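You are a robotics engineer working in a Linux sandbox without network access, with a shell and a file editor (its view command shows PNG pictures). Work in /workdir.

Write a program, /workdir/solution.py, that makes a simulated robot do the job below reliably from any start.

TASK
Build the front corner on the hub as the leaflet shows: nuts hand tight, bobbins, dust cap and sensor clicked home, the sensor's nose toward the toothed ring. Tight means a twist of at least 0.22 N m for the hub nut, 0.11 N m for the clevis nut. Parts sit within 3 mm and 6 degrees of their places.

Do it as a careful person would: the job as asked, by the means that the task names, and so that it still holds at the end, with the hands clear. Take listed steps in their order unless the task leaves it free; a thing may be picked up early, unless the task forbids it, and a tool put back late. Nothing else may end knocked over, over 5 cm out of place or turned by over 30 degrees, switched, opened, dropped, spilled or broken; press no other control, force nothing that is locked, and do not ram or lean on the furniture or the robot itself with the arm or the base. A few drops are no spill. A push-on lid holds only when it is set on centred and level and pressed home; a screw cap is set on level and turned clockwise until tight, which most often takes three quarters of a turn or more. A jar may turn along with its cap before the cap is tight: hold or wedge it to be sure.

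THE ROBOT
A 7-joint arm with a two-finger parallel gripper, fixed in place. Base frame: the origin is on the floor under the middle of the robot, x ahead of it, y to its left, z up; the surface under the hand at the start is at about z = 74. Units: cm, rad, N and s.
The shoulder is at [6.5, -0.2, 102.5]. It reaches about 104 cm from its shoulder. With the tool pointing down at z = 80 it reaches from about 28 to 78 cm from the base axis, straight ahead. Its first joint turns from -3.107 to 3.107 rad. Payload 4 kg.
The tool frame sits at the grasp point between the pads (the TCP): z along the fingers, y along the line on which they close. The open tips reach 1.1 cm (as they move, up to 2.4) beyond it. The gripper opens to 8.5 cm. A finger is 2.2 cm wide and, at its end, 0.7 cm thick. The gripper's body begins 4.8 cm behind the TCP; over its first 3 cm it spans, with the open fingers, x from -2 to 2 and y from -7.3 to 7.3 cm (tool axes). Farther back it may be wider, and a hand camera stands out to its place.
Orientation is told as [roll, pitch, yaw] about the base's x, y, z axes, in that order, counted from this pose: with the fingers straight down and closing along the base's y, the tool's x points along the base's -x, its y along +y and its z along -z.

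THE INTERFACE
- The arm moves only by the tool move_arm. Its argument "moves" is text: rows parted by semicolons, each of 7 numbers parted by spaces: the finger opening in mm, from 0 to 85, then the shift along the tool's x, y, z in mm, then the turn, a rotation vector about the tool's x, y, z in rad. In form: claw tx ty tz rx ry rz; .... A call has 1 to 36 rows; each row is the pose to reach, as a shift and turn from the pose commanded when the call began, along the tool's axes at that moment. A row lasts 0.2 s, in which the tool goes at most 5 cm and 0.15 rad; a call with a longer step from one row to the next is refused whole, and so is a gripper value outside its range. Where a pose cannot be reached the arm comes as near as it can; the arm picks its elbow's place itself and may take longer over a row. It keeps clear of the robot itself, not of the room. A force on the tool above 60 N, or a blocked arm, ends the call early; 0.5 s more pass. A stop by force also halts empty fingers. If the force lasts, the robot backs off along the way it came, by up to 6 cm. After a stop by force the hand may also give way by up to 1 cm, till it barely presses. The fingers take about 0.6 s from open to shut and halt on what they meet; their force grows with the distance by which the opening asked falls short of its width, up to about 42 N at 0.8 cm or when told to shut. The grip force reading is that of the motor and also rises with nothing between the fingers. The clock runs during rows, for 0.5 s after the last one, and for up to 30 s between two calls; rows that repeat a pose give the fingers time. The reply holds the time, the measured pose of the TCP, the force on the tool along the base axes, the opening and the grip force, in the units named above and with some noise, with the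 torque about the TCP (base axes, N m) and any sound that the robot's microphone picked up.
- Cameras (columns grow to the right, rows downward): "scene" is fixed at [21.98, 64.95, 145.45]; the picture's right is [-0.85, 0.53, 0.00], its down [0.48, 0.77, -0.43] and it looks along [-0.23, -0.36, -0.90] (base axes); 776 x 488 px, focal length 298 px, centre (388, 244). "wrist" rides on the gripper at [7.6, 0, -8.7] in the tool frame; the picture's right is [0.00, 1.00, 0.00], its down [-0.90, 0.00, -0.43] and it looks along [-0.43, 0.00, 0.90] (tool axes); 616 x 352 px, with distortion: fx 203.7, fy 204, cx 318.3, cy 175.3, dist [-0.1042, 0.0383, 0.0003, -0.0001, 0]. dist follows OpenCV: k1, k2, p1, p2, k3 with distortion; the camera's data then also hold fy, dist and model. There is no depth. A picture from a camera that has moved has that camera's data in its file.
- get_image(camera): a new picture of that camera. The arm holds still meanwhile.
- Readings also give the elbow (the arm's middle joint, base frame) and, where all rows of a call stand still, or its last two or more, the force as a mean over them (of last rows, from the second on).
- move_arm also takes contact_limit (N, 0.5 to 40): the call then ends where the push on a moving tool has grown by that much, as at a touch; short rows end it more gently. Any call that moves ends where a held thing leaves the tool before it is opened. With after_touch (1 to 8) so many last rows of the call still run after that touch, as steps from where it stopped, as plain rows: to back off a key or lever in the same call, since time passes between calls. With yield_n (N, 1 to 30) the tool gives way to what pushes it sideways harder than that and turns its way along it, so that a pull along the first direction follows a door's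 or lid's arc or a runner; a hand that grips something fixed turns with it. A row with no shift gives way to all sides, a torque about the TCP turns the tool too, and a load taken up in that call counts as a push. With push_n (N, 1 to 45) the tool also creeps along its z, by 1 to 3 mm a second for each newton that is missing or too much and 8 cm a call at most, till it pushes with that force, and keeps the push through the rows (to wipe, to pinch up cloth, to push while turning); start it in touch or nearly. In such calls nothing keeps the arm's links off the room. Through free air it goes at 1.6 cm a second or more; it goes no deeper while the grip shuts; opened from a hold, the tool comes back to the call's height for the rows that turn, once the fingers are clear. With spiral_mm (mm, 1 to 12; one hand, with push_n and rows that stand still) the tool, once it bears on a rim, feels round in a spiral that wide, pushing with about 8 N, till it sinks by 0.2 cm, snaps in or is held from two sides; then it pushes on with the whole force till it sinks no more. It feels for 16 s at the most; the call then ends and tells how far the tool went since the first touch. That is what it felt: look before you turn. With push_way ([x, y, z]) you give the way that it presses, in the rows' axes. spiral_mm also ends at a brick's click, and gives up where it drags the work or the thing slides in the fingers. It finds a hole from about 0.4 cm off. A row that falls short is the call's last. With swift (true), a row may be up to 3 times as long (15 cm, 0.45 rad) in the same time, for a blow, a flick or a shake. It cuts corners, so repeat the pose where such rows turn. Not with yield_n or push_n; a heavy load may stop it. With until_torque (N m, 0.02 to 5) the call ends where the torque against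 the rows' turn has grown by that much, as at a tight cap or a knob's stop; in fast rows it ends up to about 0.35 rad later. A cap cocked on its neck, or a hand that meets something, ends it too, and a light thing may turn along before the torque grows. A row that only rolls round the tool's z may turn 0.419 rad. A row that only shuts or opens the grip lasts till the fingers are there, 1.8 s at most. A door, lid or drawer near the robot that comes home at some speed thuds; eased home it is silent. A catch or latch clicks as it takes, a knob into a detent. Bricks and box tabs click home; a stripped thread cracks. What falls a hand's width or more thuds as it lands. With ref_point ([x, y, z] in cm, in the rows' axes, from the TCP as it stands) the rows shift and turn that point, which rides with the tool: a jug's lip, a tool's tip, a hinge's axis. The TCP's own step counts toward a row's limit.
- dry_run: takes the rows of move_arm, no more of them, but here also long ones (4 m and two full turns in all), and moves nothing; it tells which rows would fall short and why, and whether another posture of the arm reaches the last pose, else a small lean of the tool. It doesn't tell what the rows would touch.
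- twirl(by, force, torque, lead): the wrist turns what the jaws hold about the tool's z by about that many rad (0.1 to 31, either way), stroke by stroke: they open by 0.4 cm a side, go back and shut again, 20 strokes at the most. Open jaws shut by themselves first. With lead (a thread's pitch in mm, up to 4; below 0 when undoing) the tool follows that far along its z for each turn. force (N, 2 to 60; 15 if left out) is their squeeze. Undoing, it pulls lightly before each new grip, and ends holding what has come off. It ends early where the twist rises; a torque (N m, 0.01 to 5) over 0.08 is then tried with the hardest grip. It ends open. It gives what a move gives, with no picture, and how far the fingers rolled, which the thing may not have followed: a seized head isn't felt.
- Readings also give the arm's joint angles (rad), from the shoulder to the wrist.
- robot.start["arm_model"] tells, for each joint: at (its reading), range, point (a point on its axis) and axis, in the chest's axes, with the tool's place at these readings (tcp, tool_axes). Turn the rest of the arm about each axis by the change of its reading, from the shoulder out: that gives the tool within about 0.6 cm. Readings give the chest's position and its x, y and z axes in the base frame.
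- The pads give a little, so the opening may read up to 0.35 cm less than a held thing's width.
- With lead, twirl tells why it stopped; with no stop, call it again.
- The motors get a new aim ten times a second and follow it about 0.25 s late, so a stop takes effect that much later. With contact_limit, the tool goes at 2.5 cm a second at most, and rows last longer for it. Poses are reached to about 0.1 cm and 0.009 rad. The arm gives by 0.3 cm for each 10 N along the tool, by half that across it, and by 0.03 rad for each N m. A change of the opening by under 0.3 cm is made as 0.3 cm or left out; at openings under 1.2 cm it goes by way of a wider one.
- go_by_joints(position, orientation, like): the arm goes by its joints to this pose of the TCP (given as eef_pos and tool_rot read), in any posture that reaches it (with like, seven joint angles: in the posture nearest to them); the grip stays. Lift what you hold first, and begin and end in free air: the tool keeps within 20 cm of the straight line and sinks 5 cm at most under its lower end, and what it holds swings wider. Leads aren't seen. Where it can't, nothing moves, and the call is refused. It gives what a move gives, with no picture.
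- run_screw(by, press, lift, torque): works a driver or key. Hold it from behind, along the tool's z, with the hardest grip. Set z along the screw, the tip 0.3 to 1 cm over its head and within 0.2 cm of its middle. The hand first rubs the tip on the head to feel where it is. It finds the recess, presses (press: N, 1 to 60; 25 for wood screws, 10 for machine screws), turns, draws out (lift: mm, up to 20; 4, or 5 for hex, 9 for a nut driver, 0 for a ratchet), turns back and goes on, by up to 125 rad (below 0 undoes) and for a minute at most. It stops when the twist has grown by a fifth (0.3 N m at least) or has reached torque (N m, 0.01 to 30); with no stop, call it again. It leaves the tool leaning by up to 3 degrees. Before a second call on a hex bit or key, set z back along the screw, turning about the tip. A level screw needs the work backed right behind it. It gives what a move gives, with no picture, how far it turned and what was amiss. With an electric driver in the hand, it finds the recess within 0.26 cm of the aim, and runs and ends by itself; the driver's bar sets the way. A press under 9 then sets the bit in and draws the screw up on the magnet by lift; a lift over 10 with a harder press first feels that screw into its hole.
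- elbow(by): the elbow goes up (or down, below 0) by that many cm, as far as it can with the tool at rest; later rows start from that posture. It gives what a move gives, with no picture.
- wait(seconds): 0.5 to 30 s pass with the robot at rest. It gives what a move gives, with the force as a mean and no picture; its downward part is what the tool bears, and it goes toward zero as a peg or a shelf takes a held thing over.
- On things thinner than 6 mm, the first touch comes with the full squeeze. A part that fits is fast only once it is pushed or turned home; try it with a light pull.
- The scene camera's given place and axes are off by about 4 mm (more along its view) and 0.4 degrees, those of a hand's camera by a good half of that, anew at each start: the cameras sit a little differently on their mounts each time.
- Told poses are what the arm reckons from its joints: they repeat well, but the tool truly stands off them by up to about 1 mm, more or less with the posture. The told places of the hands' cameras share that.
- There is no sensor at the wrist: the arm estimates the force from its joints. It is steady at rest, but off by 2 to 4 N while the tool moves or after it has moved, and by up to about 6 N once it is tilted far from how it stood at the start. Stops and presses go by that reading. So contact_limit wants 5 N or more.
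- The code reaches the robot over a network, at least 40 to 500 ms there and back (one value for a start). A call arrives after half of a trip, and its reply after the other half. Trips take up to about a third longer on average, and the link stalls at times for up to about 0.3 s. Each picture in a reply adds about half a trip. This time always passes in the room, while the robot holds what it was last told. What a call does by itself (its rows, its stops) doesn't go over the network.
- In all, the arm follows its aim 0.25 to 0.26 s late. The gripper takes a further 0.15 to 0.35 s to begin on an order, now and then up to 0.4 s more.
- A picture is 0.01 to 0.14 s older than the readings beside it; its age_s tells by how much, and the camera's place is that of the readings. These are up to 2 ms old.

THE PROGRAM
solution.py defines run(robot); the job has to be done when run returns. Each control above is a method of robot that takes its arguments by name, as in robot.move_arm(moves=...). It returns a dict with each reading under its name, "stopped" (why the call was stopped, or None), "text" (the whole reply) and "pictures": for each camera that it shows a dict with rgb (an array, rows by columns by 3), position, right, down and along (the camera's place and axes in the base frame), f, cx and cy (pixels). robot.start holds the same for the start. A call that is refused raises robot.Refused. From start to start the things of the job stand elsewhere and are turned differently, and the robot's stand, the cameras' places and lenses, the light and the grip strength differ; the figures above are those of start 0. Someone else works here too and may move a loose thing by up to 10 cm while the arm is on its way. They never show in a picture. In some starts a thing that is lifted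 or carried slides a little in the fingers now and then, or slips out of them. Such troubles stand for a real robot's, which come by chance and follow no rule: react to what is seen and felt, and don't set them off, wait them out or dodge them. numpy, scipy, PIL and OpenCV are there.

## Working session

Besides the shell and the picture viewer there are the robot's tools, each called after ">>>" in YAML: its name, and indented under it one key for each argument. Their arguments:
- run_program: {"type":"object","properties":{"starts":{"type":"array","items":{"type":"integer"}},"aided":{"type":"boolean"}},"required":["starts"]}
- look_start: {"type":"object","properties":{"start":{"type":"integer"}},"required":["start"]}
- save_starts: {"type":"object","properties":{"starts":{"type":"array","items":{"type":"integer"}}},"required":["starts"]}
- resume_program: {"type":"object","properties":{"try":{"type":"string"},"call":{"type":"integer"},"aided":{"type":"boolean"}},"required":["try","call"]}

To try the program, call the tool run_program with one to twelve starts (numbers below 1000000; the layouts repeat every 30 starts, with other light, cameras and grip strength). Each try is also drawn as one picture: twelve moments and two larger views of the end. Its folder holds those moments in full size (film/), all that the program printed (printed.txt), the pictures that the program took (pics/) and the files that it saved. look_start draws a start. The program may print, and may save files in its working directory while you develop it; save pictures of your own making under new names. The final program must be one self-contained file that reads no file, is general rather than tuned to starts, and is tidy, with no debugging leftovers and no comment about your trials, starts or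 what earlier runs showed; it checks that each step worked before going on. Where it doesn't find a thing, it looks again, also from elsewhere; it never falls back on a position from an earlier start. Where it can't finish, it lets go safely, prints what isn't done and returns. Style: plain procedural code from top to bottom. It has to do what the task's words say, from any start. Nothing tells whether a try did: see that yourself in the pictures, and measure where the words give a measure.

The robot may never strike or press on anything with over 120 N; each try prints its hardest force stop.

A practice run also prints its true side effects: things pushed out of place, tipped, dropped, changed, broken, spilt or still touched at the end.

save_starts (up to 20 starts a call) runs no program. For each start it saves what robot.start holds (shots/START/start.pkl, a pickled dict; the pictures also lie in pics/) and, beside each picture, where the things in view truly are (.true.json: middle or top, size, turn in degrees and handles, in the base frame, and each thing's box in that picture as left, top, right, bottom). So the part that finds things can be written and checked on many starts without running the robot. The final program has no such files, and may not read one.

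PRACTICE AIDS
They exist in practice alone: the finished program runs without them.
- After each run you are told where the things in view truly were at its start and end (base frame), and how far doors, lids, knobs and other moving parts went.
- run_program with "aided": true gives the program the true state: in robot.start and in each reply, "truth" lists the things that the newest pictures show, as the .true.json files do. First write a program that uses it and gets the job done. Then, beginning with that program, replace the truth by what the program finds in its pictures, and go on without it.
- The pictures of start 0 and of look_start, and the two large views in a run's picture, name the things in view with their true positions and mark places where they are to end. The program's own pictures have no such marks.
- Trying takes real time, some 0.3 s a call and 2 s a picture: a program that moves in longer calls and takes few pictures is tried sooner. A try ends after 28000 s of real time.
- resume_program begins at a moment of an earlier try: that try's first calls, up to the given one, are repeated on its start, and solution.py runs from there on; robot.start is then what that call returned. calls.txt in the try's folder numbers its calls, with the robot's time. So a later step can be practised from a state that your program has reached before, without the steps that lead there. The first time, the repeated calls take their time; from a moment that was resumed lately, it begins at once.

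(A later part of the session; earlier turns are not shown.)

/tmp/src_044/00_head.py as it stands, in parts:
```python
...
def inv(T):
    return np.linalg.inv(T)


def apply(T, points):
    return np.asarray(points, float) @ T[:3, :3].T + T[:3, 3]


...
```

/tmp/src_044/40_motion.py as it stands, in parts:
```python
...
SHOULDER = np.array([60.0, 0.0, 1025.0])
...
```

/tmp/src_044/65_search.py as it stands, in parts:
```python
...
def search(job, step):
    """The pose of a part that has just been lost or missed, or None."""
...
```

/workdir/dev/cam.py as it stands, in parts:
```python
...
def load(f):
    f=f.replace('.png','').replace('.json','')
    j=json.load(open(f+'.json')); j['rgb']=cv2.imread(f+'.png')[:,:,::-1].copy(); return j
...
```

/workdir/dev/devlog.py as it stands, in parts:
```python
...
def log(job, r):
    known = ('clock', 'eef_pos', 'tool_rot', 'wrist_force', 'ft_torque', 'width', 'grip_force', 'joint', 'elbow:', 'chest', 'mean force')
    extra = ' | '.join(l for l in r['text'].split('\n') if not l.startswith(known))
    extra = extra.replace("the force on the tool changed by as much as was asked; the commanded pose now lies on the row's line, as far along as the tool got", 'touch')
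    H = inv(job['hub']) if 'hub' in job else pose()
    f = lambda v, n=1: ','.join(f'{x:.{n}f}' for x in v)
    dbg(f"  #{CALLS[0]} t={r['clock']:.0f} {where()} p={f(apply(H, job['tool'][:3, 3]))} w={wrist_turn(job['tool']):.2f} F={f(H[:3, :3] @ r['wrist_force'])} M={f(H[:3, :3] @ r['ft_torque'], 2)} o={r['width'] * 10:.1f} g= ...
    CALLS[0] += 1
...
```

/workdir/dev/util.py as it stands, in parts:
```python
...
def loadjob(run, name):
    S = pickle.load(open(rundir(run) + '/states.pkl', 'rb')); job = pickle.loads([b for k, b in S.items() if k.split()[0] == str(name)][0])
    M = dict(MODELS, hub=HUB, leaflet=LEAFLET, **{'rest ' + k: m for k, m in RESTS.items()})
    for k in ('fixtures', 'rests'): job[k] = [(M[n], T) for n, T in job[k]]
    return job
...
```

View /workdir/view/a.jpg

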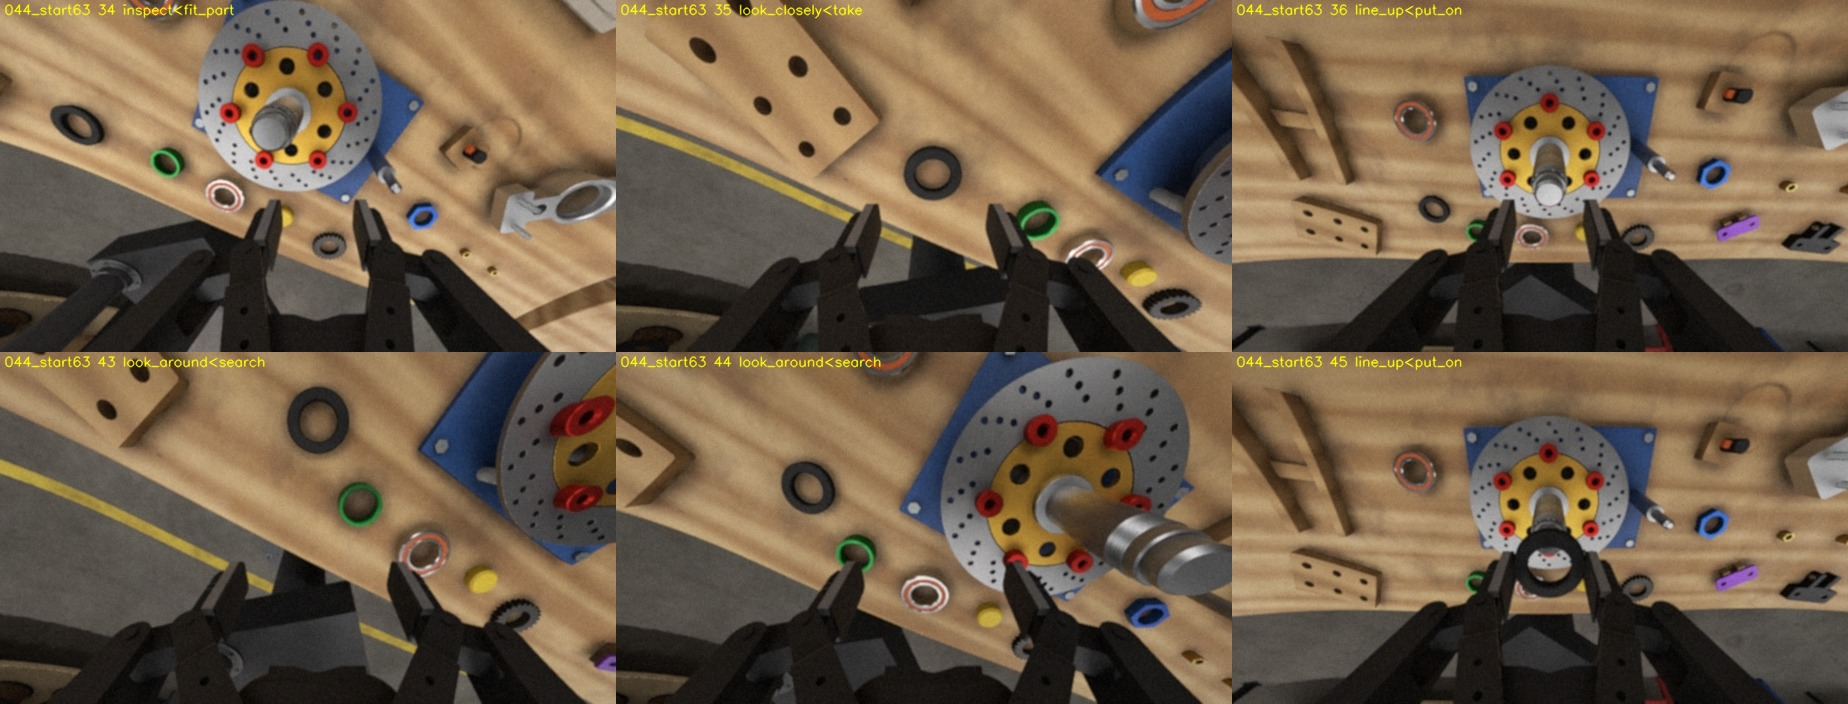

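```bash
cd /workdir && ./G 044_start63 169 175 140;  ./G 044_start63 196 201 140; for r in runs/04[0-4]_*; do grep -A8 "close seal ring" $r/log.txt | grep "close_on" | sed 's/  */ /g' | cut -c1-110; done
```

```text
 #169 t=301 drive<travel p=-229.8,-158.5,77.8 w=-0.16 F=0.0,-0.4,0.2 M=-0.07,-0.03,0.03 o=66.3 g=0 q=0.0,1.9,-0.0,0.7,-0.1 
 close seal ring [(0.86, array([-0.36, -0.06, -0.19, -0. , -0. , -0. ])), (0.04, array([ -19.54, -115.73, 0.02, -0. , 0. , -0. ]))]
 plan seal ring 1.0 lean 0.0
 #171 t=303 drive<move p=-229.8,-158.0,57.8 w=-0.16 F=1.4,-0.6,-0.0 M=-0.01,0.09,0.03 o=66.3 g=0 q=0.0,1.9,-0.0,0.6,-0.1 
 #172 t=304 drive<move p=-230.0,-157.6,44.6 w=-0.16 F=0.4,-0.6,0.2 M=0.13,0.08,0.10 o=66.3 g=0 q=0.0,1.9,-0.0,0.6,-0.1 
 #173 t=305 lower<take p=-230.0,-157.5,23.9 w=-0.16 F=0.4,0.2,0.5 M=0.12,0.09,-0.05 o=66.3 g=0 q=0.0,1.9,-0.0,0.5,-0.1 
 miss [ 0.33 -0.07 0.83 2.81 -0.6 2.28]
 #174 t=307 set_claw<close_on p=-229.8,-157.5,23.8 w=-0.16 F=0.1,-0.1,0.2 M=-0.05,-0.05,0.08 o=43.7 g=0 q=0.0,1.9,-0.0,0.5,-0.1 
 #175 t=311 drive<travel p=0.1,1.0,177.4 w=-0.08 F=0.9,-0.1,-0.0 M=-0.19,0.09,0.06 o=43.7 g=0 q=0.2,1.6,-0.1,1.1,0.0 
 #196 t=345 drive<travel p=-184.5,-108.6,77.8 w=-0.05 F=0.3,-0.6,0.1 M=0.11,0.07,-0.01 o=66.3 g=0 q=-0.1,1.8,0.1,0.7,-0.2 
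 #197 t=346 drive<move p=-184.7,-108.9,57.8 w=-0.04 F=0.2,0.6,0.1 M=-0.19,0.02,0.17 o=66.3 g=0 q=-0.1,1.9,0.1,0.6,-0.2 
 #198 t=348 drive<move p=-184.7,-108.7,44.4 w=-0.04 F=-0.1,-0.5,1.5 M=-0.01,-0.04,-0.01 o=66.3 g=0 q=-0.1,1.9,0.1,0.6,-0.2 
 #199 t=349 lower<take p=-184.3,-109.0,23.1 w=-0.04 F=0.6,0.4,0.5 M=0.01,0.01,0.16 o=66.3 g=0 q=-0.1,1.9,0.2,0.6,-0.2 
 miss [ 0.16 -0.22 0.29 0.62 2.27 3.6 ]
 #200 t=351 set_claw<close_on p=-184.3,-108.8,23.5 w=-0.04 F=0.3,-0.3,1.0 M=0.08,-0.03,0.10 o=44.0 g=2 q=-0.1,1.9,0.2,0.6,-0.2 
 #201 t=354 drive<travel p=0.5,-1.2,179.3 w=-0.09 F=0.5,-0.2,-0.3 M=0.01,0.01,0.05 o=44.0 g=2 q=-0.0,1.6,0.0,1.0,-0.1 
 #170 t=342 set_claw<close_on p=-195.0,-162.7,22.1 w=-0.34 F=-0.6,0.6,-0.4 M=-0.08,0.02,0.03 o=43.7 g=2 q=0.2,
 #172 t=330 set_claw<close_on p=-222.7,-152.2,23.2 w=0.02 F=0.5,0.6,2.8 M=0.16,0.06,0.06 o=44.4 g=2 q=0.2,1.5,
 #166 t=312 set_claw<close_on p=-245.2,-124.8,23.4 w=0.61 F=2.1,1.7,2.4 M=-0.11,0.34,0.28 o=43.6 g=2 q=-0.3,1.
 #165 t=333 set_claw<close_on p=-158.8,-74.5,23.2 w=0.07 F=0.6,-1.0,2.1 M=0.33,-0.06,0.10 o=42.0 g=4 q=0.2,1.4
 #172 t=301 set_claw<close_on p=-143.0,-35.4,23.0 w=0.60 F=-1.2,1.1,-1.6 M=-0.21,-0.20,0.06 o=43.9 g=2 q=-0.0,
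 #163 t=298 set_claw<close_on p=-199.3,-136.0,23.1 w=-0.18 F=1.1,-1.1,1.7 M=0.06,0.06,0.03 o=43.5 g=3 q=0.1,1.
 #163 t=297 set_claw<close_on p=-72.4,-158.3,23.0 w=0.21 F=0.9,-2.2,-1.2 M=0.35,0.13,0.01 o=43.5 g=2 q=-0.1,2.
 #166 t=293 set_claw<close_on p=-180.0,-134.7,23.8 w=0.13 F=0.0,-0.9,1.1 M=0.28,-0.04,-0.05 o=41.6 g=3 q=-0.1,
 #200 t=410 set_claw<close_on p=-130.0,-181.1,23.5 w=0.01 F=-0.4,0.5,1.8 M=-0.10,-0.01,0.05 o=42.2 g=3 q=-0.2,
 #232 t=425 set_claw<close_on p=-173.5,-95.8,23.4 w=0.02 F=-1.3,0.7,0.8 M=-0.03,-0.14,0.04 o=43.9 g=2 q=0.1,1.
 #251 t=454 set_claw<close_on p=-213.5,-167.7,22.0 w=-0.15 F=-1.6,0.2,3.0 M=-0.08,-0.23,-0.20 o=43.9 g=3 q=-1.
 #220 t=403 set_claw<close_on p=-249.3,-122.7,22.4 w=0.57 F=1.1,0.3,0.1 M=-0.16,0.25,-0.06 o=43.6 g=2 q=-0.6,1
 #166 t=303 set_claw<close_on p=-184.4,-108.8,23.4 w=-0.09 F=0.8,-1.5,-0.4 M=0.11,-0.04,-0.01 o=41.6 g=2 q=0.1
 #174 t=307 set_claw<close_on p=-229.8,-157.5,23.8 w=-0.16 F=0.1,-0.1,0.2 M=-0.05,-0.05,0.08 o=43.7 g=0 q=0.0,
 #165 t=333 set_claw<close_on p=-172.2,-77.6,24.1 w=0.09 F=-3.5,0.8,0.9 M=-0.13,-0.49,-0.00 o=41.6 g=2 q=0.0,1
 #167 t=354 set_claw<close_on p=-169.0,-27.7,24.3 w=0.06 F=-0.3,-0.4,0.3 M=0.16,-0.03,0.14 o=42.5 g=3 q=-0.1,1
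 #168 t=366 set_claw<close_on p=-195.1,-124.6,24.5 w=0.04 F=1.3,0.4,1.7 M=0.04,0.24,0.11 o=42.0 g=4 q=0.1,1.6,
 #208 t=386 set_claw<close_on p=-169.2,-83.0,22.9 w=0.09 F=-0.1,-0.8,1.6 M=0.05,0.04,-0.00 o=42.3 g=2 q=-0.1,1
 #169 t=301 set_claw<close_on p=-150.7,-124.6,24.3 w=-0.00 F=0.2,-0.2,0.7 M=0.12,-0.06,0.06 o=42.3 g=2 q=0.2,2
 #167 t=328 set_claw<close_on p=-179.7,-134.2,23.8 w=-0.13 F=0.4,-1.0,1.8 M=0.15,0.15,-0.05 o=42.3 g=2 q=-0.1,
```

```bash
cd /workdir && for r in runs/04[0-4]_*; do awk '/== 15 sensor/{p=1} /== 16/{p=0} p' $r/log.txt | grep "held sensor\|closely\|RES\|close sensor" | head -7 | sed 's/  */ /g' | awk -v r=$(basename $r) 'BEGIN{printf "%s: ", r} /held sensor/{gsub(/[\[\]]/," "); printf "H%s y%d ", $3, $9} /closely/{gsub(/[\[\]]/," "); printf "(y%d) ", $8} /RES/{for(i=1;i<=NF;i++) if($i=="yaw") printf "=%s c%s ", $(i+1), $(i+3)} END{print ""}'; done
```

```text
040_start38: (y0) H0.97 y-20 (y-17) =-0.002 c0.92 =0.001 c0.87 
040_start40: (y0) H0.95 y248 (y286) H0.97 y247 (y250) =0.255 c0.85 
040_start41: (y0) H0.88 y-2 (y-3) =-0.04 c0.1 =-0.019 c0.86 =-0.008 c0.97 
040_start54: (y0) H1.0 y0 (y24) =-0.019 c0.42 =0.016 c0.68 =-0.003 c0.96 
041_start43: 
041_start45: 
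041_start46: (y0) =0.018 c0.0 H0.66 y106 (y104) (y0) 
041_start57: 
042_start47: 
042_start48: (y0) =-0.283 c0.0 H0.75 y25 (y63) (y0) 
042_start50: 
042_start58: 
043_start58: 
044_start61: (y0) H0.89 y58 (y35) H0.91 y122 (y125) H0.89 y93 
044_start63: (y0) H0.93 y117 (y121) H0.94 y24 (y20) H0.86 y8 
044_start65: (y0) H0.88 y3 (y-2) =-0.001 c0.82 =-0.004 c0.84 
044_start69: (y0) H0.96 y-8 (y-8) =-0.015 c0.88 =-0.008 c0.88 
044_start81: (y0) H0.85 y-70 (y-53) H0.94 y-4 (y-8) H0.95 y90 
044_start82: (y0) H0.88 y0 (y-7) H0.86 y14 (y-1) =0.004 c0.78 
044_start83: (y0) H1.0 y0 (y2) =-0.005 c0.82 =0.204 c0.45 =-0.027 c0.83 
044_start87: (y0) H0.83 y-30 (y5) =-0.033 c0.89 =-0.034 c0.27 =-0.008 c0.52 
```

```bash
cd /workdir && for s in 040_start40 044_start61 044_start81; do ./R $s | grep "^8 \|^9 \|^10 " | cut -c1-420; done; awk '/== 10 upright/{p=1} /== 11/{p=0} p' runs/044_start61/log.txt | sed 's/  */ /g' | grep -v picture | cut -c1-130 | sed -n 9,45p
```

```text
8 bearing: h h L-3.1 =1.0(0.0 -0.3 -3.2) 
9 spacer: h L0.3 =0.9(0.1 0.6 0.4) 
10 upright: h h L15.1 L11.2 h h h h h L16.4 L16.2 L8.2 L8.1 L8.0 H0.97[-1.7 -1.8 -77 47] (0.93 -1.6) #255 !! the upright cannot be fitted the way it is held h #259 lay tilt 0.53 wrist -1.05 [ -46 -166 1.] 1.0 h L-0.1 =0.98(0.2 0.5 -0.6) 
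8 bearing: h L-0.7 =1.0(0.0 0.2 -1.8) 
9 spacer: H0.97[-0.5 1.2 -4 2] (0.97 -0.2) L-0.1 =0.88(0.2 0.2 0.3) lean0.029 
10 upright: h L15.0 L13.4 H0.44[2.5 0.9 99 -222] #220 !! the upright is not in the fingers as it was H0.42[10.5 1.3 304 -17] #223 lay tilt 0.12 wrist -0.35 [276 81 -0.] 1.0 #239 examine upright 0.97 at [276 80 29.] [ 0 -0 1.] over -0.9 h L0.6 =0.99(0.4 -0.1 -1.0) 
8 bearing: h h L-2.0 =1.0(-0.4 0.2 -0.4) 
9 spacer: h L0.4 =0.86(0.7 0.2 1.9) 
10 upright: h L13.8 L13.9 H0.56[-2.0 -1.0 -101 -14] #225 !! the upright is not in the fingers as it was H0.94[-2.9 -0.5 -132 -16] (0.28 0.5) #228 lay tilt 0.13 wrist -0.37 [200 80 -0.] 1.0 h L-0.2 =0.98(-0.3 0.5 -0.4) 
 miss [-0.17 -0.26 -0.1 -3.84 3.56 -1.94]
 #214 t=388 set_claw<close_on p=272.9,102.4,35.6 w=-0.45 F=0.2,0.9,2.5 M=-0.35,-0.16,-0.05 o=71.3 g=38 q=0.3,0.5,-0.3,1.3,-0.4 
 #215 t=392 drive<travel p=-1.0,-1.4,188.8 w=-1.03 F=1.6,-0.2,-5.9 M=-0.11,0.18,0.20 o=71.3 g=38 q=0.4,1.2,-0.2,1.2,-0.9 
 held upright 0.94 [ 0.54 -0.15 -0.15 3.21 -5.35 0.94] [-2.84 -0.15 35.88]
 closely 0.94 [ 0.51 -0.12 -0.12 2.1 -5.51 0.75]
 base 0.97 [-0.2 -0.22 -0.3 0.74]
 off [ 0.44 -0.21 14.23 10.22 0.93 2.51]
 #217 t=394 drive<move p=-1.2,-0.7,174.3 w=-1.04 F=-0.4,-0.6,-6.2 M=0.08,-0.20,0.01 o=71.3 g=38 q=0.5,1.2,-0.2,1.1,-0.9 
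 miss [ 0.17 -0.43 0.49 0.12 1.53 -4.69]
 #218 t=397 lower<slide_on p=-1.9,-1.3,112.7 w=-1.04 F=-0.1,-0.7,-4.2 M=0.19,0.08,-0.11 o=71.3 g=37 q=0.4,1.3,-0.2,1.0,-0.9 stoppe
 left 15.0
 #219 t=399 lower<slide_on p=-3.7,-1.6,111.0 w=-1.03 F=-2.5,-0.4,-4.3 M=0.07,-0.11,0.15 o=71.3 g=38 q=0.4,1.3,-0.2,1.0,-0.9 stoppe
 left 13.4
 #220 t=402 drive<move p=-3.6,-1.9,185.9 w=-1.03 F=0.8,0.8,-4.5 M=-0.30,-0.01,0.06 o=71.3 g=37 q=0.4,1.2,-0.2,1.2,-0.9 
 held upright 0.44 [ 2.5 0.21 0.86 0. 98.58 -221.91] [-0.88 0.21 36.89]
SETBACK the upright is not in the fingers as it was
 #223 t=409 drive<travel p=274.7,79.6,80.7 w=-0.36 F=1.0,-1.0,-5.2 M=-0.05,0.08,0.01 o=71.3 g=37 q=0.3,0.7,-0.2,1.2,-0.3 
 held upright 0.42 [ 10.52 -0.73 1.28 16.62 303.64 -16.86] [ 7.14 -0.73 37.3 ]
NOTE lay tilt 0.12 wrist -0.35 [276. 81. -0.] 1.0
 #225 t=412 drive<move p=275.3,79.8,52.4 w=-0.35 F=-1.0,-1.0,-3.9 M=0.04,-0.37,-0.06 o=71.3 g=37 q=0.3,0.7,-0.2,1.2,-0.3 
 #226 t=413 lower<lay_down p=275.3,79.4,35.9 w=-0.35 F=0.6,-0.5,-1.3 M=0.02,-0.28,-0.04 o=71.0 g=37 q=0.3,0.7,-0.2,1.2,-0.3 
 #227 t=414 set_claw<let_go p=274.9,79.4,34.7 w=-0.34 F=0.4,-0.6,0.1 M=0.05,-0.15,-0.05 o=79.5 g=0 q=0.3,0.7,-0.2,1.2,-0.3 
 #228 t=416 drive<move p=275.2,79.8,63.0 w=-0.34 F=-0.1,-0.8,-0.6 M=0.09,-0.09,-0.05 o=79.5 g=0 q=0.3,0.7,-0.2,1.2,-0.3 
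 #229 t=419 drive<travel p=126.3,117.5,132.7 w=-0.21 F=-0.2,-0.4,-1.0 M=-0.11,-0.04,0.07 o=85.1 g=0 q=0.3,0.9,-0.2,1.0,-0.1 
 #231 t=421 drive<travel p=239.2,-5.8,130.1 w=-0.00 F=-0.7,-0.7,-0.7 M=0.11,-0.06,-0.06 o=85.1 g=0 q=0.2,1.4,-0.2,0.8,0.2 
 #233 t=424 drive<travel p=406.2,-1.0,131.3 w=0.21 F=-0.5,-0.8,-1.3 M=0.09,-0.21,-0.02 o=85.1 g=0 q=0.2,0.9,-0.2,1.0,0.4 
 #235 t=429 drive<travel p=89.9,144.1,219.8 w=-0.27 F=-0.3,-2.1,-1.0 M=0.21,-0.16,-0.04 o=85.1 g=0 q=0.3,1.0,-0.1,0.9,-0.2 
 #237 t=432 drive<travel p=235.1,-16.9,218.7 w=-0.00 F=0.1,-2.2,-2.4 M=0.25,-0.16,-0.01 o=85.1 g=0 q=0.2,1.6,-0.2,0.6,0.1 
 #239 t=434 drive<travel p=450.6,-8.9,218.5 w=0.27 F=-0.9,-2.1,-0.1 M=0.18,-0.13,-0.11 o=85.1 g=0 q=0.1,1.0,-0.3,0.9,0.5 
 edges 0.93
NOTE examine upright 0.97 at [276. 80. 29.] [ 0. -0. 1.] over -0.9
 plan upright 4.3 lean 0.06
 #241 t=441 drive<travel p=274.9,80.4,89.4 w=-0.38 F=0.0,-0.1,-0.9 M=-0.06,-0.18,-0.11 o=85.1 g=0 q=0.3,0.5,-0.3,1.4,-0.3 
 #242 t=442 drive<move p=275.5,80.0,69.2 w=-0.38 F=-0.3,-0.8,0.9 M=0.04,0.00,-0.03 o=85.1 g=0 q=0.3,0.5,-0.3,1.4,-0.3 
 #243 t=444 drive<move p=275.7,79.9,56.7 w=-0.38 F=-0.4,-2.1,1.7 M=0.11,-0.08,-0.07 o=85.1 g=0 q=0.3,0.5,-0.3,1.4,-0.3 
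 #244 t=445 lower<take p=275.2,80.2,33.4 w=-0.38 F=0.2,-0.9,0.5 M=0.09,-0.04,-0.00 o=85.1 g=0 q=0.3,0.5,-0.3,1.3,-0.3 
 miss [-0.32 0.7 -0.54 -0.19 1.54 0.89]
```

```bash
cd /workdir && cat > /tmp/u.py <<'E'
import glob,re,numpy as np
np.set_printoptions(precision=2,suppress=True,linewidth=200)
num=lambda s:[float(x) for x in re.findall(r'-?\d+\.?\d*',s)]
for r in sorted(glob.glob('runs/03[7-9]_*')+glob.glob('runs/04*_*')):
    try: t=open(r+'/log.txt').read()
    except: continue
    m=re.search(r'== 10 upright(.*?)(== 11|\Z)',t,re.S)
    hy=re.findall(r'^hub \[.*?\] (\S+)',t,re.M)
    if not m or not hy: continue
    y=np.radians(float(hy[-1])); R=np.array([[np.cos(y),-np.sin(y),0],[np.sin(y),np.cos(y),0],[0,0,1]])
    last=None;p=None;out=[]
    for l in m.group(1).split('\n'):
        s=l.strip()
        if s.startswith(('miss','off')): last=np.array(num(s)); p0=p
        if s.startswith('base'): base=num(s)[1:3]
        if ' p=' in s: p=np.array(num(s.split(' p=')[1])[:4])
        if s.startswith('left') and last is not None:
            a=R.T@last[:3]; w=R.T@last[3:]/1e3
            out.append(f"pin {a[:2]} bore {(a-np.cross(w,[110,0,13]))[:2]} tilt {w[:2]*1e3} base {base} drift {(p-p0)[:2]} w {p[3]} L{num(s)[0]}"); last=None
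    for o in out: print(r[5:],o)
E
python3 /tmp/u.py
```

```text
037_start2 pin [-0.36  0.04] bore [-0.42  0.11] tilt [-3.02  4.84] base [0.07, -0.02] drift [-0.1 -0.2] w -1.28 L10.4
037_start29 pin [0.07 0.21] bore [0.09 0.  ] tilt [-2.08 -1.76] base [0.14, -0.07] drift [-0.4  0.1] w 1.95 L0.1
037_start4 pin [-0.12  0.09] bore [-0.06  0.13] tilt [-4.14 -4.57] base [0.39, 0.29] drift [-0.1 -0.1] w 2.11 L-0.1
040_start38 pin [-0.3  -0.16] bore [-0.31  0.18] tilt [-5.64  0.57] base [-0.28, -0.19] drift [1.2 0.8] w -1.2 L-0.3
040_start40 pin [0.02 0.36] bore [-0.02  0.8 ] tilt [23.82  3.49] base [0.52, 0.41] drift [-0.4  0. ] w 2.05 L15.1
040_start40 pin [1.04 0.37] bore [1.04 1.05] tilt [27.89 -0.08] base [0.42, 0.2] drift [-0.8 -0.2] w 2.07 L16.4
040_start40 pin [-0.29  0.4 ] bore [-0.32  0.51] tilt [1.68 2.52] base [0.31, 0.05] drift [ 0.1 -0.2] w 2.02 L-0.1
040_start41 pin [-0.16 -0.08] bore [-0.21 -0.27] tilt [-2.36  3.61] base [0.32, 0.03] drift [-0.1 -0.3] w 1.05 L0.1
040_start54 pin [0.42 0.24] bore [0.4 0.2] tilt [1.46 2.2 ] base [-0.28, 0.03] drift [ 0.3 -0.1] w -1.2 L-0.0
041_start43 pin [-0.41  0.24] bore [-0.48 -0.18] tilt [0.12 5.3 ] base [0.07, -0.2] drift [0.4 0. ] w 0.88 L-0.5
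041_start45 pin [-0.    0.24] bore [-0.    0.52] tilt [-0.74  0.11] base [0.25, -0.19] drift [ 0.1 -0.5] w 1.56 L-0.4
041_start46 pin [-0.06  0.35] bore [-0.03  0.1 ] tilt [ 0.69 -2.45] base [0.31, 0.04] drift [-0.2 -0.1] w 1.82 L1.6
041_start57 pin [ 0.08 -0.28] bore [ 0.14 -0.35] tilt [-0.4  -4.31] base [0.1, -0.26] drift [-0.2  0.6] w 2.1 L-0.2
042_start48 pin [-0.06 -0.13] bore [-0.07  0.2 ] tilt [2.43 0.67] base [-0.16, -0.16] drift [0.1 0. ] w -1.4 L-0.5
044_start61 pin [ 0.42 -0.18] bore [0.41 0.32] tilt [-1.    1.17] base [-0.2, -0.22] drift [-0.7 -0.6] w -1.04 L15.0
044_start61 pin [-0.09  0.35] bore [-0.13  0.44] tilt [1.96 2.87] base [-0.24, 0.01] drift [ 0.2 -0.2] w -1.03 L0.6
044_start63 pin [0.06 0.09] bore [0.04 0.39] tilt [-1.53  2.02] base [-0.24, -0.07] drift [-0.3  0.3] w -1.14 L-0.6
044_start65 pin [-0.28  0.05] bore [-0.26 -0.02] tilt [ 5.5  -1.07] base [0.17, 0.23] drift [0.3 0.1] w 2.02 L-0.1
044_start69 pin [ 0.4  -0.03] bore [0.41 0.02] tilt [ 1.41 -0.85] base [-0.2, 0.09] drift [-1.2 -0.7] w -1.42 L13.6
044_start69 pin [-0.07  0.27] bore [-0.04 -0.02] tilt [ 1.89 -2.49] base [-0.43, -0.46] drift [ 0.1 -0.4] w -1.41 L10.4
044_start81 pin [ 0.23 -0.11] bore [0.24 0.27] tilt [ 1.12 -0.69] base [0.64, -0.32] drift [-1.7  0.3] w 0.97 L13.8
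044_start81 pin [-0.36  0.16] bore [-0.36 -0.14] tilt [-1.88  0.06] base [0.44, -0.15] drift [0.2 0. ] w 0.98 L-0.2
044_start82 pin [-0.12  0.33] bore [-0.1   0.02] tilt [-0.99 -1.75] base [0.05, -0.32] drift [-0.2 -0.1] w 0.97 L-0.3
044_start83 pin [-0.22 -0.31] bore [-0.23  0.  ] tilt [-3.05  1.02] base [0.11, 0.06] drift [ 0.  -0.3] w 0.94 L11.9
044_start83 pin [ 0.2  -0.38] bore [ 0.19 -0.73] tilt [-2.22  0.77] base [0.16, -0.16] drift [-0.4  0.7] w 0.94 L0.2
044_start87 pin [ 0.23 -0.33] bore [ 0.14 -0.37] tilt [-0.71  6.65] base [0.19, -0.02] drift [0.1 0.3] w 2.1 L-0.1
```

```bash
cd /workdir && for s in 037_start2 044_start69 044_start83 044_start81; do echo $s; awk '/== 10 upright/{p=1} /== 11/{p=0} p' runs/$s/log.txt | sed 's/  */ /g' | grep -v picture | grep -B1 -A1 "slide_on" | cut -c1-120; done
```

```text
037_start2
 miss [-0.23 0.28 -0.65 1.29 5.56 -1.04]
 #291 t=568 lower<slide_on p=0.5,0.3,105.5 w=-1.28 F=-0.0,0.1,-4.3 M=-0.01,0.04,0.07 o=71.1 g=40 q3=0.6 stopped in row 8
 left 10.4
 #292 t=569 lower<slide_on p=0.5,0.6,94.8 w=-1.28 F=0.8,0.7,3.5 M=-0.03,0.03,0.11 o=71.1 g=40 q3=0.6 
 left -0.3
044_start69
 miss [-0.03 -0.4 -0.29 -0.85 -1.41 -0.29]
 #216 t=461 lower<slide_on p=-0.8,-0.5,109.0 w=-1.42 F=-0.2,-2.4,-3.4 M=-0.05,0.30,-0.14 o=71.3 g=29 q=0.4,1.7,-0.3,0.9,
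 left 13.6
 #217 t=462 lower<slide_on p=0.1,0.4,107.8 w=-1.42 F=-0.6,0.3,-6.0 M=0.00,-0.02,0.07 o=71.3 g=29 q=0.4,1.7,-0.3,0.8,-1.2
 left 12.4
--
 miss [ 0.27 0.07 -0.01 -2.49 -1.89 2.83]
 #225 t=479 lower<slide_on p=0.1,-0.8,105.4 w=-1.41 F=-0.6,-0.5,-4.9 M=0.13,-0.18,0.11 o=71.3 g=28 q=0.3,1.7,-0.3,0.8,-1
 left 10.4
 #226 t=480 lower<slide_on p=0.2,-0.8,105.2 w=-1.41 F=-0.7,-0.6,-2.8 M=0.04,-0.15,0.07 o=71.3 g=29 q=0.3,1.7,-0.3,0.8,-1
 left 10.2
 #227 t=489 slide_on<put_on p=0.6,-1.2,96.5 w=-1.42 F=0.2,0.1,-1.8 M=-0.03,0.13,-0.01 o=71.3 g=28 q=0.3,1.7,-0.3,0.8,-1.
 left 1.5
 #228 t=490 slide_on<put_on p=0.6,-1.2,96.4 w=-1.42 F=0.6,-0.4,-2.3 M=-0.07,0.16,-0.00 o=71.3 g=29 q=0.3,1.7,-0.3,0.8,-1
 #229 t=491 set_claw<let_go p=0.6,-1.1,96.6 w=-1.42 F=0.6,-0.1,0.3 M=-0.02,0.12,-0.00 o=80.0 g=0 q=0.3,1.7,-0.3,0.8,-1.1
044_start83
 miss [-0.31 0.22 0.11 1.02 3.05 -3.19]
 #219 t=392 lower<slide_on p=-0.4,-0.1,107.1 w=0.94 F=-0.3,-0.7,-6.6 M=-0.07,-0.10,-0.30 o=71.2 g=30 q=0.2,1.7,-0.2,0.8,
 left 11.9
 #220 t=393 lower<slide_on p=-0.4,0.1,105.0 w=0.94 F=-0.4,-1.3,-3.8 M=0.10,-0.03,-0.27 o=71.2 g=30 q=0.2,1.7,-0.2,0.8,1.
 left 9.8
--
 miss [-0.38 -0.2 0.59 0.77 2.22 2.88]
 #232 t=411 lower<slide_on p=0.3,-0.4,95.3 w=0.94 F=-1.3,-0.2,-4.1 M=0.13,-0.39,0.21 o=71.2 g=29 q=0.2,1.8,-0.2,0.8,1.2 
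 left 0.2
044_start81
 miss [ 0.09 -0.24 0.31 0.31 -1.28 -3.28]
 #223 t=482 lower<slide_on p=-0.7,-0.0,109.2 w=0.97 F=-1.7,0.7,-3.3 M=-0.11,0.11,-0.04 o=71.3 g=38 q=0.1,1.2,-0.1,1.1,1.
 left 13.8
 #224 t=484 lower<slide_on p=-1.1,0.5,109.3 w=0.97 F=-0.7,1.6,-4.7 M=-0.11,0.25,-0.02 o=71.3 g=38 q=0.1,1.2,-0.1,1.1,1.0
 left 13.9
--
 miss [-0.14 0.37 -0.22 -1.29 1.37 2.55]
 #244 t=530 lower<slide_on p=-0.0,-0.1,95.5 w=0.98 F=0.4,1.6,-1.2 M=-0.07,0.03,0.19 o=71.3 g=39 q=0.0,1.2,-0.0,1.1,1.0 s
 left -0.2
```

```bash
cd /workdir && cat dev/env.py dev/sub.py dev/devlog.py; cat dev/t18.py
```

```text
import glob
for _f in sorted(glob.glob('src/*.py')): exec(compile(''.join(l if not l.rstrip().endswith('# DEV') else '\n' for l in open(_f)), _f, 'exec'))
exec(open('dev/util.py').read())
def sub(f,*pairs):
    s=open(f).read()
    for a,b in zip(pairs[::2],pairs[1::2]):
        assert s.count(a)==1,(f,a,s.count(a)); s=s.replace(a,b)
    open(f,'w').write(s)
import pickle, sys, os, time, base64
np.set_printoptions(suppress=True, linewidth=220, precision=2, legacy='1.25')
T0 = time.time(); KEPT = []; LOG = open('log.txt', 'w'); CALLS = [0]; STATES = {}
def dbg(*a): print(*a, file=LOG, flush=True)
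def where():
    f = sys._getframe(2); names = []
    while f and f.f_code.co_name != 'run' and len(names) < 6:
        names.append(f.f_code.co_name); f = f.f_back
    return '<'.join([n for n in names if n not in ('note', 'send', 'look')][:2])
def log(job, r):
    known = ('clock', 'eef_pos', 'tool_rot', 'wrist_force', 'ft_torque', 'width', 'grip_force', 'joint', 'elbow:', 'chest', 'mean force')
    extra = ' | '.join(l for l in r['text'].split('\n') if not l.startswith(known))
    extra = extra.replace("the force on the tool changed by as much as was asked; the commanded pose now lies on the row's line, as far along as the tool got", 'touch')
    H = inv(job['hub']) if 'hub' in job else pose()
    f = lambda v, n=1: ','.join(f'{x:.{n}f}' for x in v)
    dbg(f"  #{CALLS[0]} t={r['clock']:.0f} {where()} p={f(apply(H, job['tool'][:3, 3]))} w={wrist_turn(job['tool']):.2f} F={f(H[:3, :3] @ r['wrist_force'])} M={f(H[:3, :3] @ r['ft_torque'], 2)} o={r['width'] * 10:.1f} g={r['grip_force']:.0f} q={f(r['joint angles'][2:])} {extra}")
    CALLS[0] += 1
def keep(job, view):
    dbg(f"  #{CALLS[0]} picture {len(KEPT)} {where()}"); CALLS[0] += 1
    view['tag'] = where(); view['fits'] = []; KEPT.append(view)
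    if len(KEPT) > 14: KEPT[-15] = packed(KEPT[-15])
def packed(v):
    return v if v['image'].ndim < 3 else {k: (cv2.imencode('.png', x.astype(np.uint8))[1] if k in ('image', 'clear') else x) for k, x in v.items() if k != 'tints'}
def dump(job=None):
    out = [packed(v) for v in KEPT]
    pickle.dump(out, open('views.pkl', 'wb')); pickle.dump(STATES, open('states.pkl', 'wb'))
def named():
    return dict(MODELS, hub=HUB, leaflet=LEAFLET, **{'rest ' + k: m for k, m in RESTS.items()})
def snap(job, name, **extra):
    ids = {id(m): k for k, m in named().items()}
    s = {k: v for k, v in job.items() if k not in ('robot', 'reply')}
    for k in ('fixtures', 'rests'): s[k] = [(ids[id(m)], T) for m, T in s[k]]
    s.update(extra); s['calls'] = CALLS[0]
    STATES[name] = pickle.dumps(s); dbg(f'== {name}: resume at call {CALLS[0] - 1} real {time.time() - T0:.0f}')
    return int(name.split()[0]) >= globals().get('STOP', 99)
def restore(robot, blob):
    job = pickle.loads(base64.b64decode(blob)); job['robot'] = robot; aim = job['aim']; CALLS[0] = job['calls'] - 1
    for k in ('fixtures', 'rests'): job[k] = [(named()[n], T) for n, T in job[k]]
    note(job, robot.start)
    for p in job['loose']: p['listed'] = True
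    if norm((aim - job['tool'])[:3, 3]) < 1: job['aim'] = aim
    return job
_prepare = prepare
def prepare(job):
    if 'BLOB' not in globals(): return _prepare(job)
    job.update(restore(job['robot'], BLOB)); job['to do'] = STEPS[len(STEPS) - len(job['to do']):]
_run = run
def run(robot):
    try: _run(robot)
    except Setback as e:
        import traceback; dbg(traceback.format_exc()); print('SETBACK', e)
    finally: dump()
# replays every examine of a run offline
exec(open('dev/env.py').read()); withdev('src/65_search.py','src/60_find.py')
for r in sys.argv[2:]:
    R=pickle.load(open(rundir(r)+'/views.pkl','rb')); pics=[]; done=[]
    def V(i): return dict(R[i],image=cv2.imdecode(R[i]['image'],-1).astype(np.float32),clear=cv2.imdecode(R[i]['clear'],-1))
    for l in open(rundir(r)+'/log.txt'):
        if l.startswith('== '): job=loadjob(r,l.split()[1]); k=job['to do'][0]['kind']; L=[p for p in job['loose'] if p['kind']==k][:1]; job['loose']=[p for p in job['loose'] if not any(p is q for q in L)]
        if m:=re.search(r'picture (\d+)',l): pics.append(int(m[1]))
        if l.startswith('NOTE examine') and re.search(sys.argv[1],l):
            at=np.array([float(x) for x in re.search(r'at \[(.*?)\]',l)[1].split()])
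            if sum(norm(at-d)<5 for d in done)>1: continue
            done.append(at); out=[]
            def dbg(*a): out.append(re.sub(r' +',' ',' '.join(map(str,a))))
            views=[V(i) for i in pics[-3:]]; examine(job,k,views,apply(job['hub'],at)+(0,0,4))
            j=dict(job,loose=list(job['loose']),rests=[]); update_stock(j,views)
            print(pics[-3],re.sub(r' +',' ',l[12:-1]),'->',' '.join(out).replace('NOTE ','').replace('np.float64','')[:170])
```

```bash
cd /workdir && ./G 044_start82 147 152 330; grep -h "leant on\|hardest" runs/0{39,4}*/log.txt | sed 's/.* q=[^ ]* //' | sed 's/[0-9]\+/N/g' | cut -c1-90 | sort | uniq -c | sort -rn | head; grep -l "hardest" runs/0{39,4}*/log.txt
```

```text
 #147 t=274 drive<move p=-282.1,-124.1,104.7 w=1.48 F=0.4,-2.0,-0.4 M=0.30,0.13,-0.07 o=18.9 g=39 q=-0.5,1.5,0.4,1.0,1.2 
 #148 t=280 drive<travel p=107.0,-85.7,94.3 w=-0.51 F=-1.0,-2.1,0.6 M=0.21,-0.16,-0.08 o=18.9 g=39 q=0.4,2.0,-0.2,0.4,-0.4 
 #149 t=284 drive<travel p=275.5,-70.1,72.7 w=-1.40 F=-1.4,-3.1,2.1 M=0.60,0.36,0.15 o=18.9 g=39 q=1.2,1.5,-0.2,1.0,-1.7 
 held bobbin 1.0 [ -2.47 -0.19 -0.91 -0.05 -190.3 -1.54] [-17.41 -0.19 25.68]
 closely 0.78 [-0.58 -0.18 0.07 0. -0.84 0.29]
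NOTE lay tilt 1.25 wrist -1.41 [290. -75. -0.] 1.0
 #151 t=285 drive<move p=276.6,-67.3,65.8 w=-1.46 F=-1.3,-3.8,-0.9 M=0.45,-0.02,0.32 o=18.9 g=39 q=1.2,1.4,-0.2,1.0,-1.8 the wrist leant on something, up to 47 N | hardest press of base, trunk or arm so far: 42 N | stops so far: 1 | stopped in row 5: the arm was blocked (hand on something outside); 
SETBACK the arm was stopped on its way
    290 hardest press of base, trunk or arm so far: N N | stops so far: N
    102 stops so far: N, the hardest at N N
     18 hardest press of base, trunk or arm so far: N N | stops so far: N | stopped in row N: touc
     12 hardest press of base, trunk or arm so far: N N | stops so far: N | fingers rolled: N.N | 
      6 stops so far: N, the hardest at N N | fingers rolled: N.N | strokes: N
      4 stops so far: N, the hardest at N N | stopped in row N: touch
      4 heard: snap | hardest press of base, trunk or arm so far: N N | stops so far: N
      2 the wrist leant on something, up to N N | hardest press of base, trunk or arm so far: N N 
      2 stops so far: N, the hardest at N N | fingers rolled: N.N | strokes: N | stopped: the twis
      2 hardest press of base, trunk or arm so far: N N | stops so far: N | stopped in row N: the 
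runs/044_start81/log.txt
runs/044_start82/log.txt
```

```bash
cd /workdir && cat > /tmp/w.py <<'E'
exec(open('dev/env.py').read())
job=loadjob('044_start82','5')
V=pickle.load(open('runs/044_start82/views.pkl','rb'))
v=[v for v in V if v['tag'].startswith('lay_down')][0]
T=inv(job['hub'])@v['tool']
for z in (-150,-200,-250,-310,-350): print(z, apply(T,(0,0,z)))
print('shoulder',apply(inv(job['hub']),SHOULDER))
E
python3 /tmp/w.py; grep -n -B6 -A3 "leant on\|stopped in row.*above 60\|the hardest at" runs/044_start81/log.txt | grep -v picture | sed 's/  */ /g' | cut -c1-260 | head -14; grep -n -m1 -B3 "hardest press" runs/044_start81/log.txt | sed 's/  */ /g' | cut -c1-300
```

```text
-150 [149.61 -32.57 144.97]
-200 [107.63 -20.23 169.17]
-250 [ 65.65  -7.9  193.38]
-310 [ 15.28   6.89 222.43]
-350 [-18.3   16.76 241.79]
shoulder [  42.3  -537.87  285.59]
638- edges 0.0 [ 0.74 0.07 -0.67]
639-NOTE examine sensor 0.75 at [ 58. -44. 32.] [ 0.74 0.07 -0.67] over 14.9
640- plan sensor inf lean None
641-NOTE retrieve 131.6 tilt 0.3 wrist 1.72 width 15.8
642- #359 t=906 drive<travel p=88.0,-36.8,113.9 w=1.76 F=0.7,-0.4,21.6 M=0.61,0.10,-0.03 o=33.7 g=2 q=-0.2,1.3,-0.1,1.1,1.9 
643- #360 t=909 drive<move p=83.5,-44.7,81.9 w=1.75 F=4.7,-15.4,48.0 M=1.44,-0.29,0.10 o=31.2 g=0 q=-0.2,1.4,-0.2,0.9,2.0 
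644: #361 t=910 lower<retrieve p=83.4,-45.0,81.2 w=1.76 F=1.2,-4.6,5.7 M=0.11,-0.01,-0.02 o=31.7 g=0 q=-0.2,1.5,-0.1,0.9,2.0 stops so far: 1, the hardest at 65 N | stopped in row 2: the force on the tool passed its limit at 65 N (the readings are from after th
645- miss [ 7.25 -10.61 38.06 36.85 -63.8 -8.8 ]
646-SETBACK the fingers met something on their way to the sensor
648: #363 t=913 set_claw<regroup p=83.3,-48.5,80.9 w=1.75 F=1.4,-4.2,2.2 M=-0.17,0.13,0.04 o=39.6 g=0 q=-0.2,1.5,-0.1,0.9,2.0 stops so far: 1, the hardest at 65 N
649: #364 t=916 drive<move p=91.5,-47.5,109.7 w=1.77 F=1.5,-0.5,0.4 M=-0.06,0.08,-0.12 o=40.0 g=0 q=-0.2,1.4,-0.1,1.0,2.0 stops so far: 1, the hardest at 65 N
650: #365 t=921 drive<travel p=-62.3,-56.7,130.5 w=-0.29 F=0.7,0.8,2.3 M=-0.04,0.18,0.18 o=85.1 g=0 q=0.4,1.7,-0.3,0.6,-0.1 stops so far: 1, the hardest at 65 N
652: #367 t=924 drive<travel p=83.3,-139.6,132.5 w=0.00 F=-0.1,0.7,0.7 M=-0.14,0.03,0.01 o=85.1 g=0 q=0.3,2.0,-0.3,0.5,0.3 stops so far: 1, the hardest at 65 N
654: #369 t=927 drive<travel p=241.1,-83.7,131.3 w=0.29 F=-0.4,-0.6,0.3 M=0.04,-0.16,-0.01 o=85.1 g=0 q=0.2,1.7,-0.4,0.7,0.6 stops so far: 1, the hardest at 65 N
```

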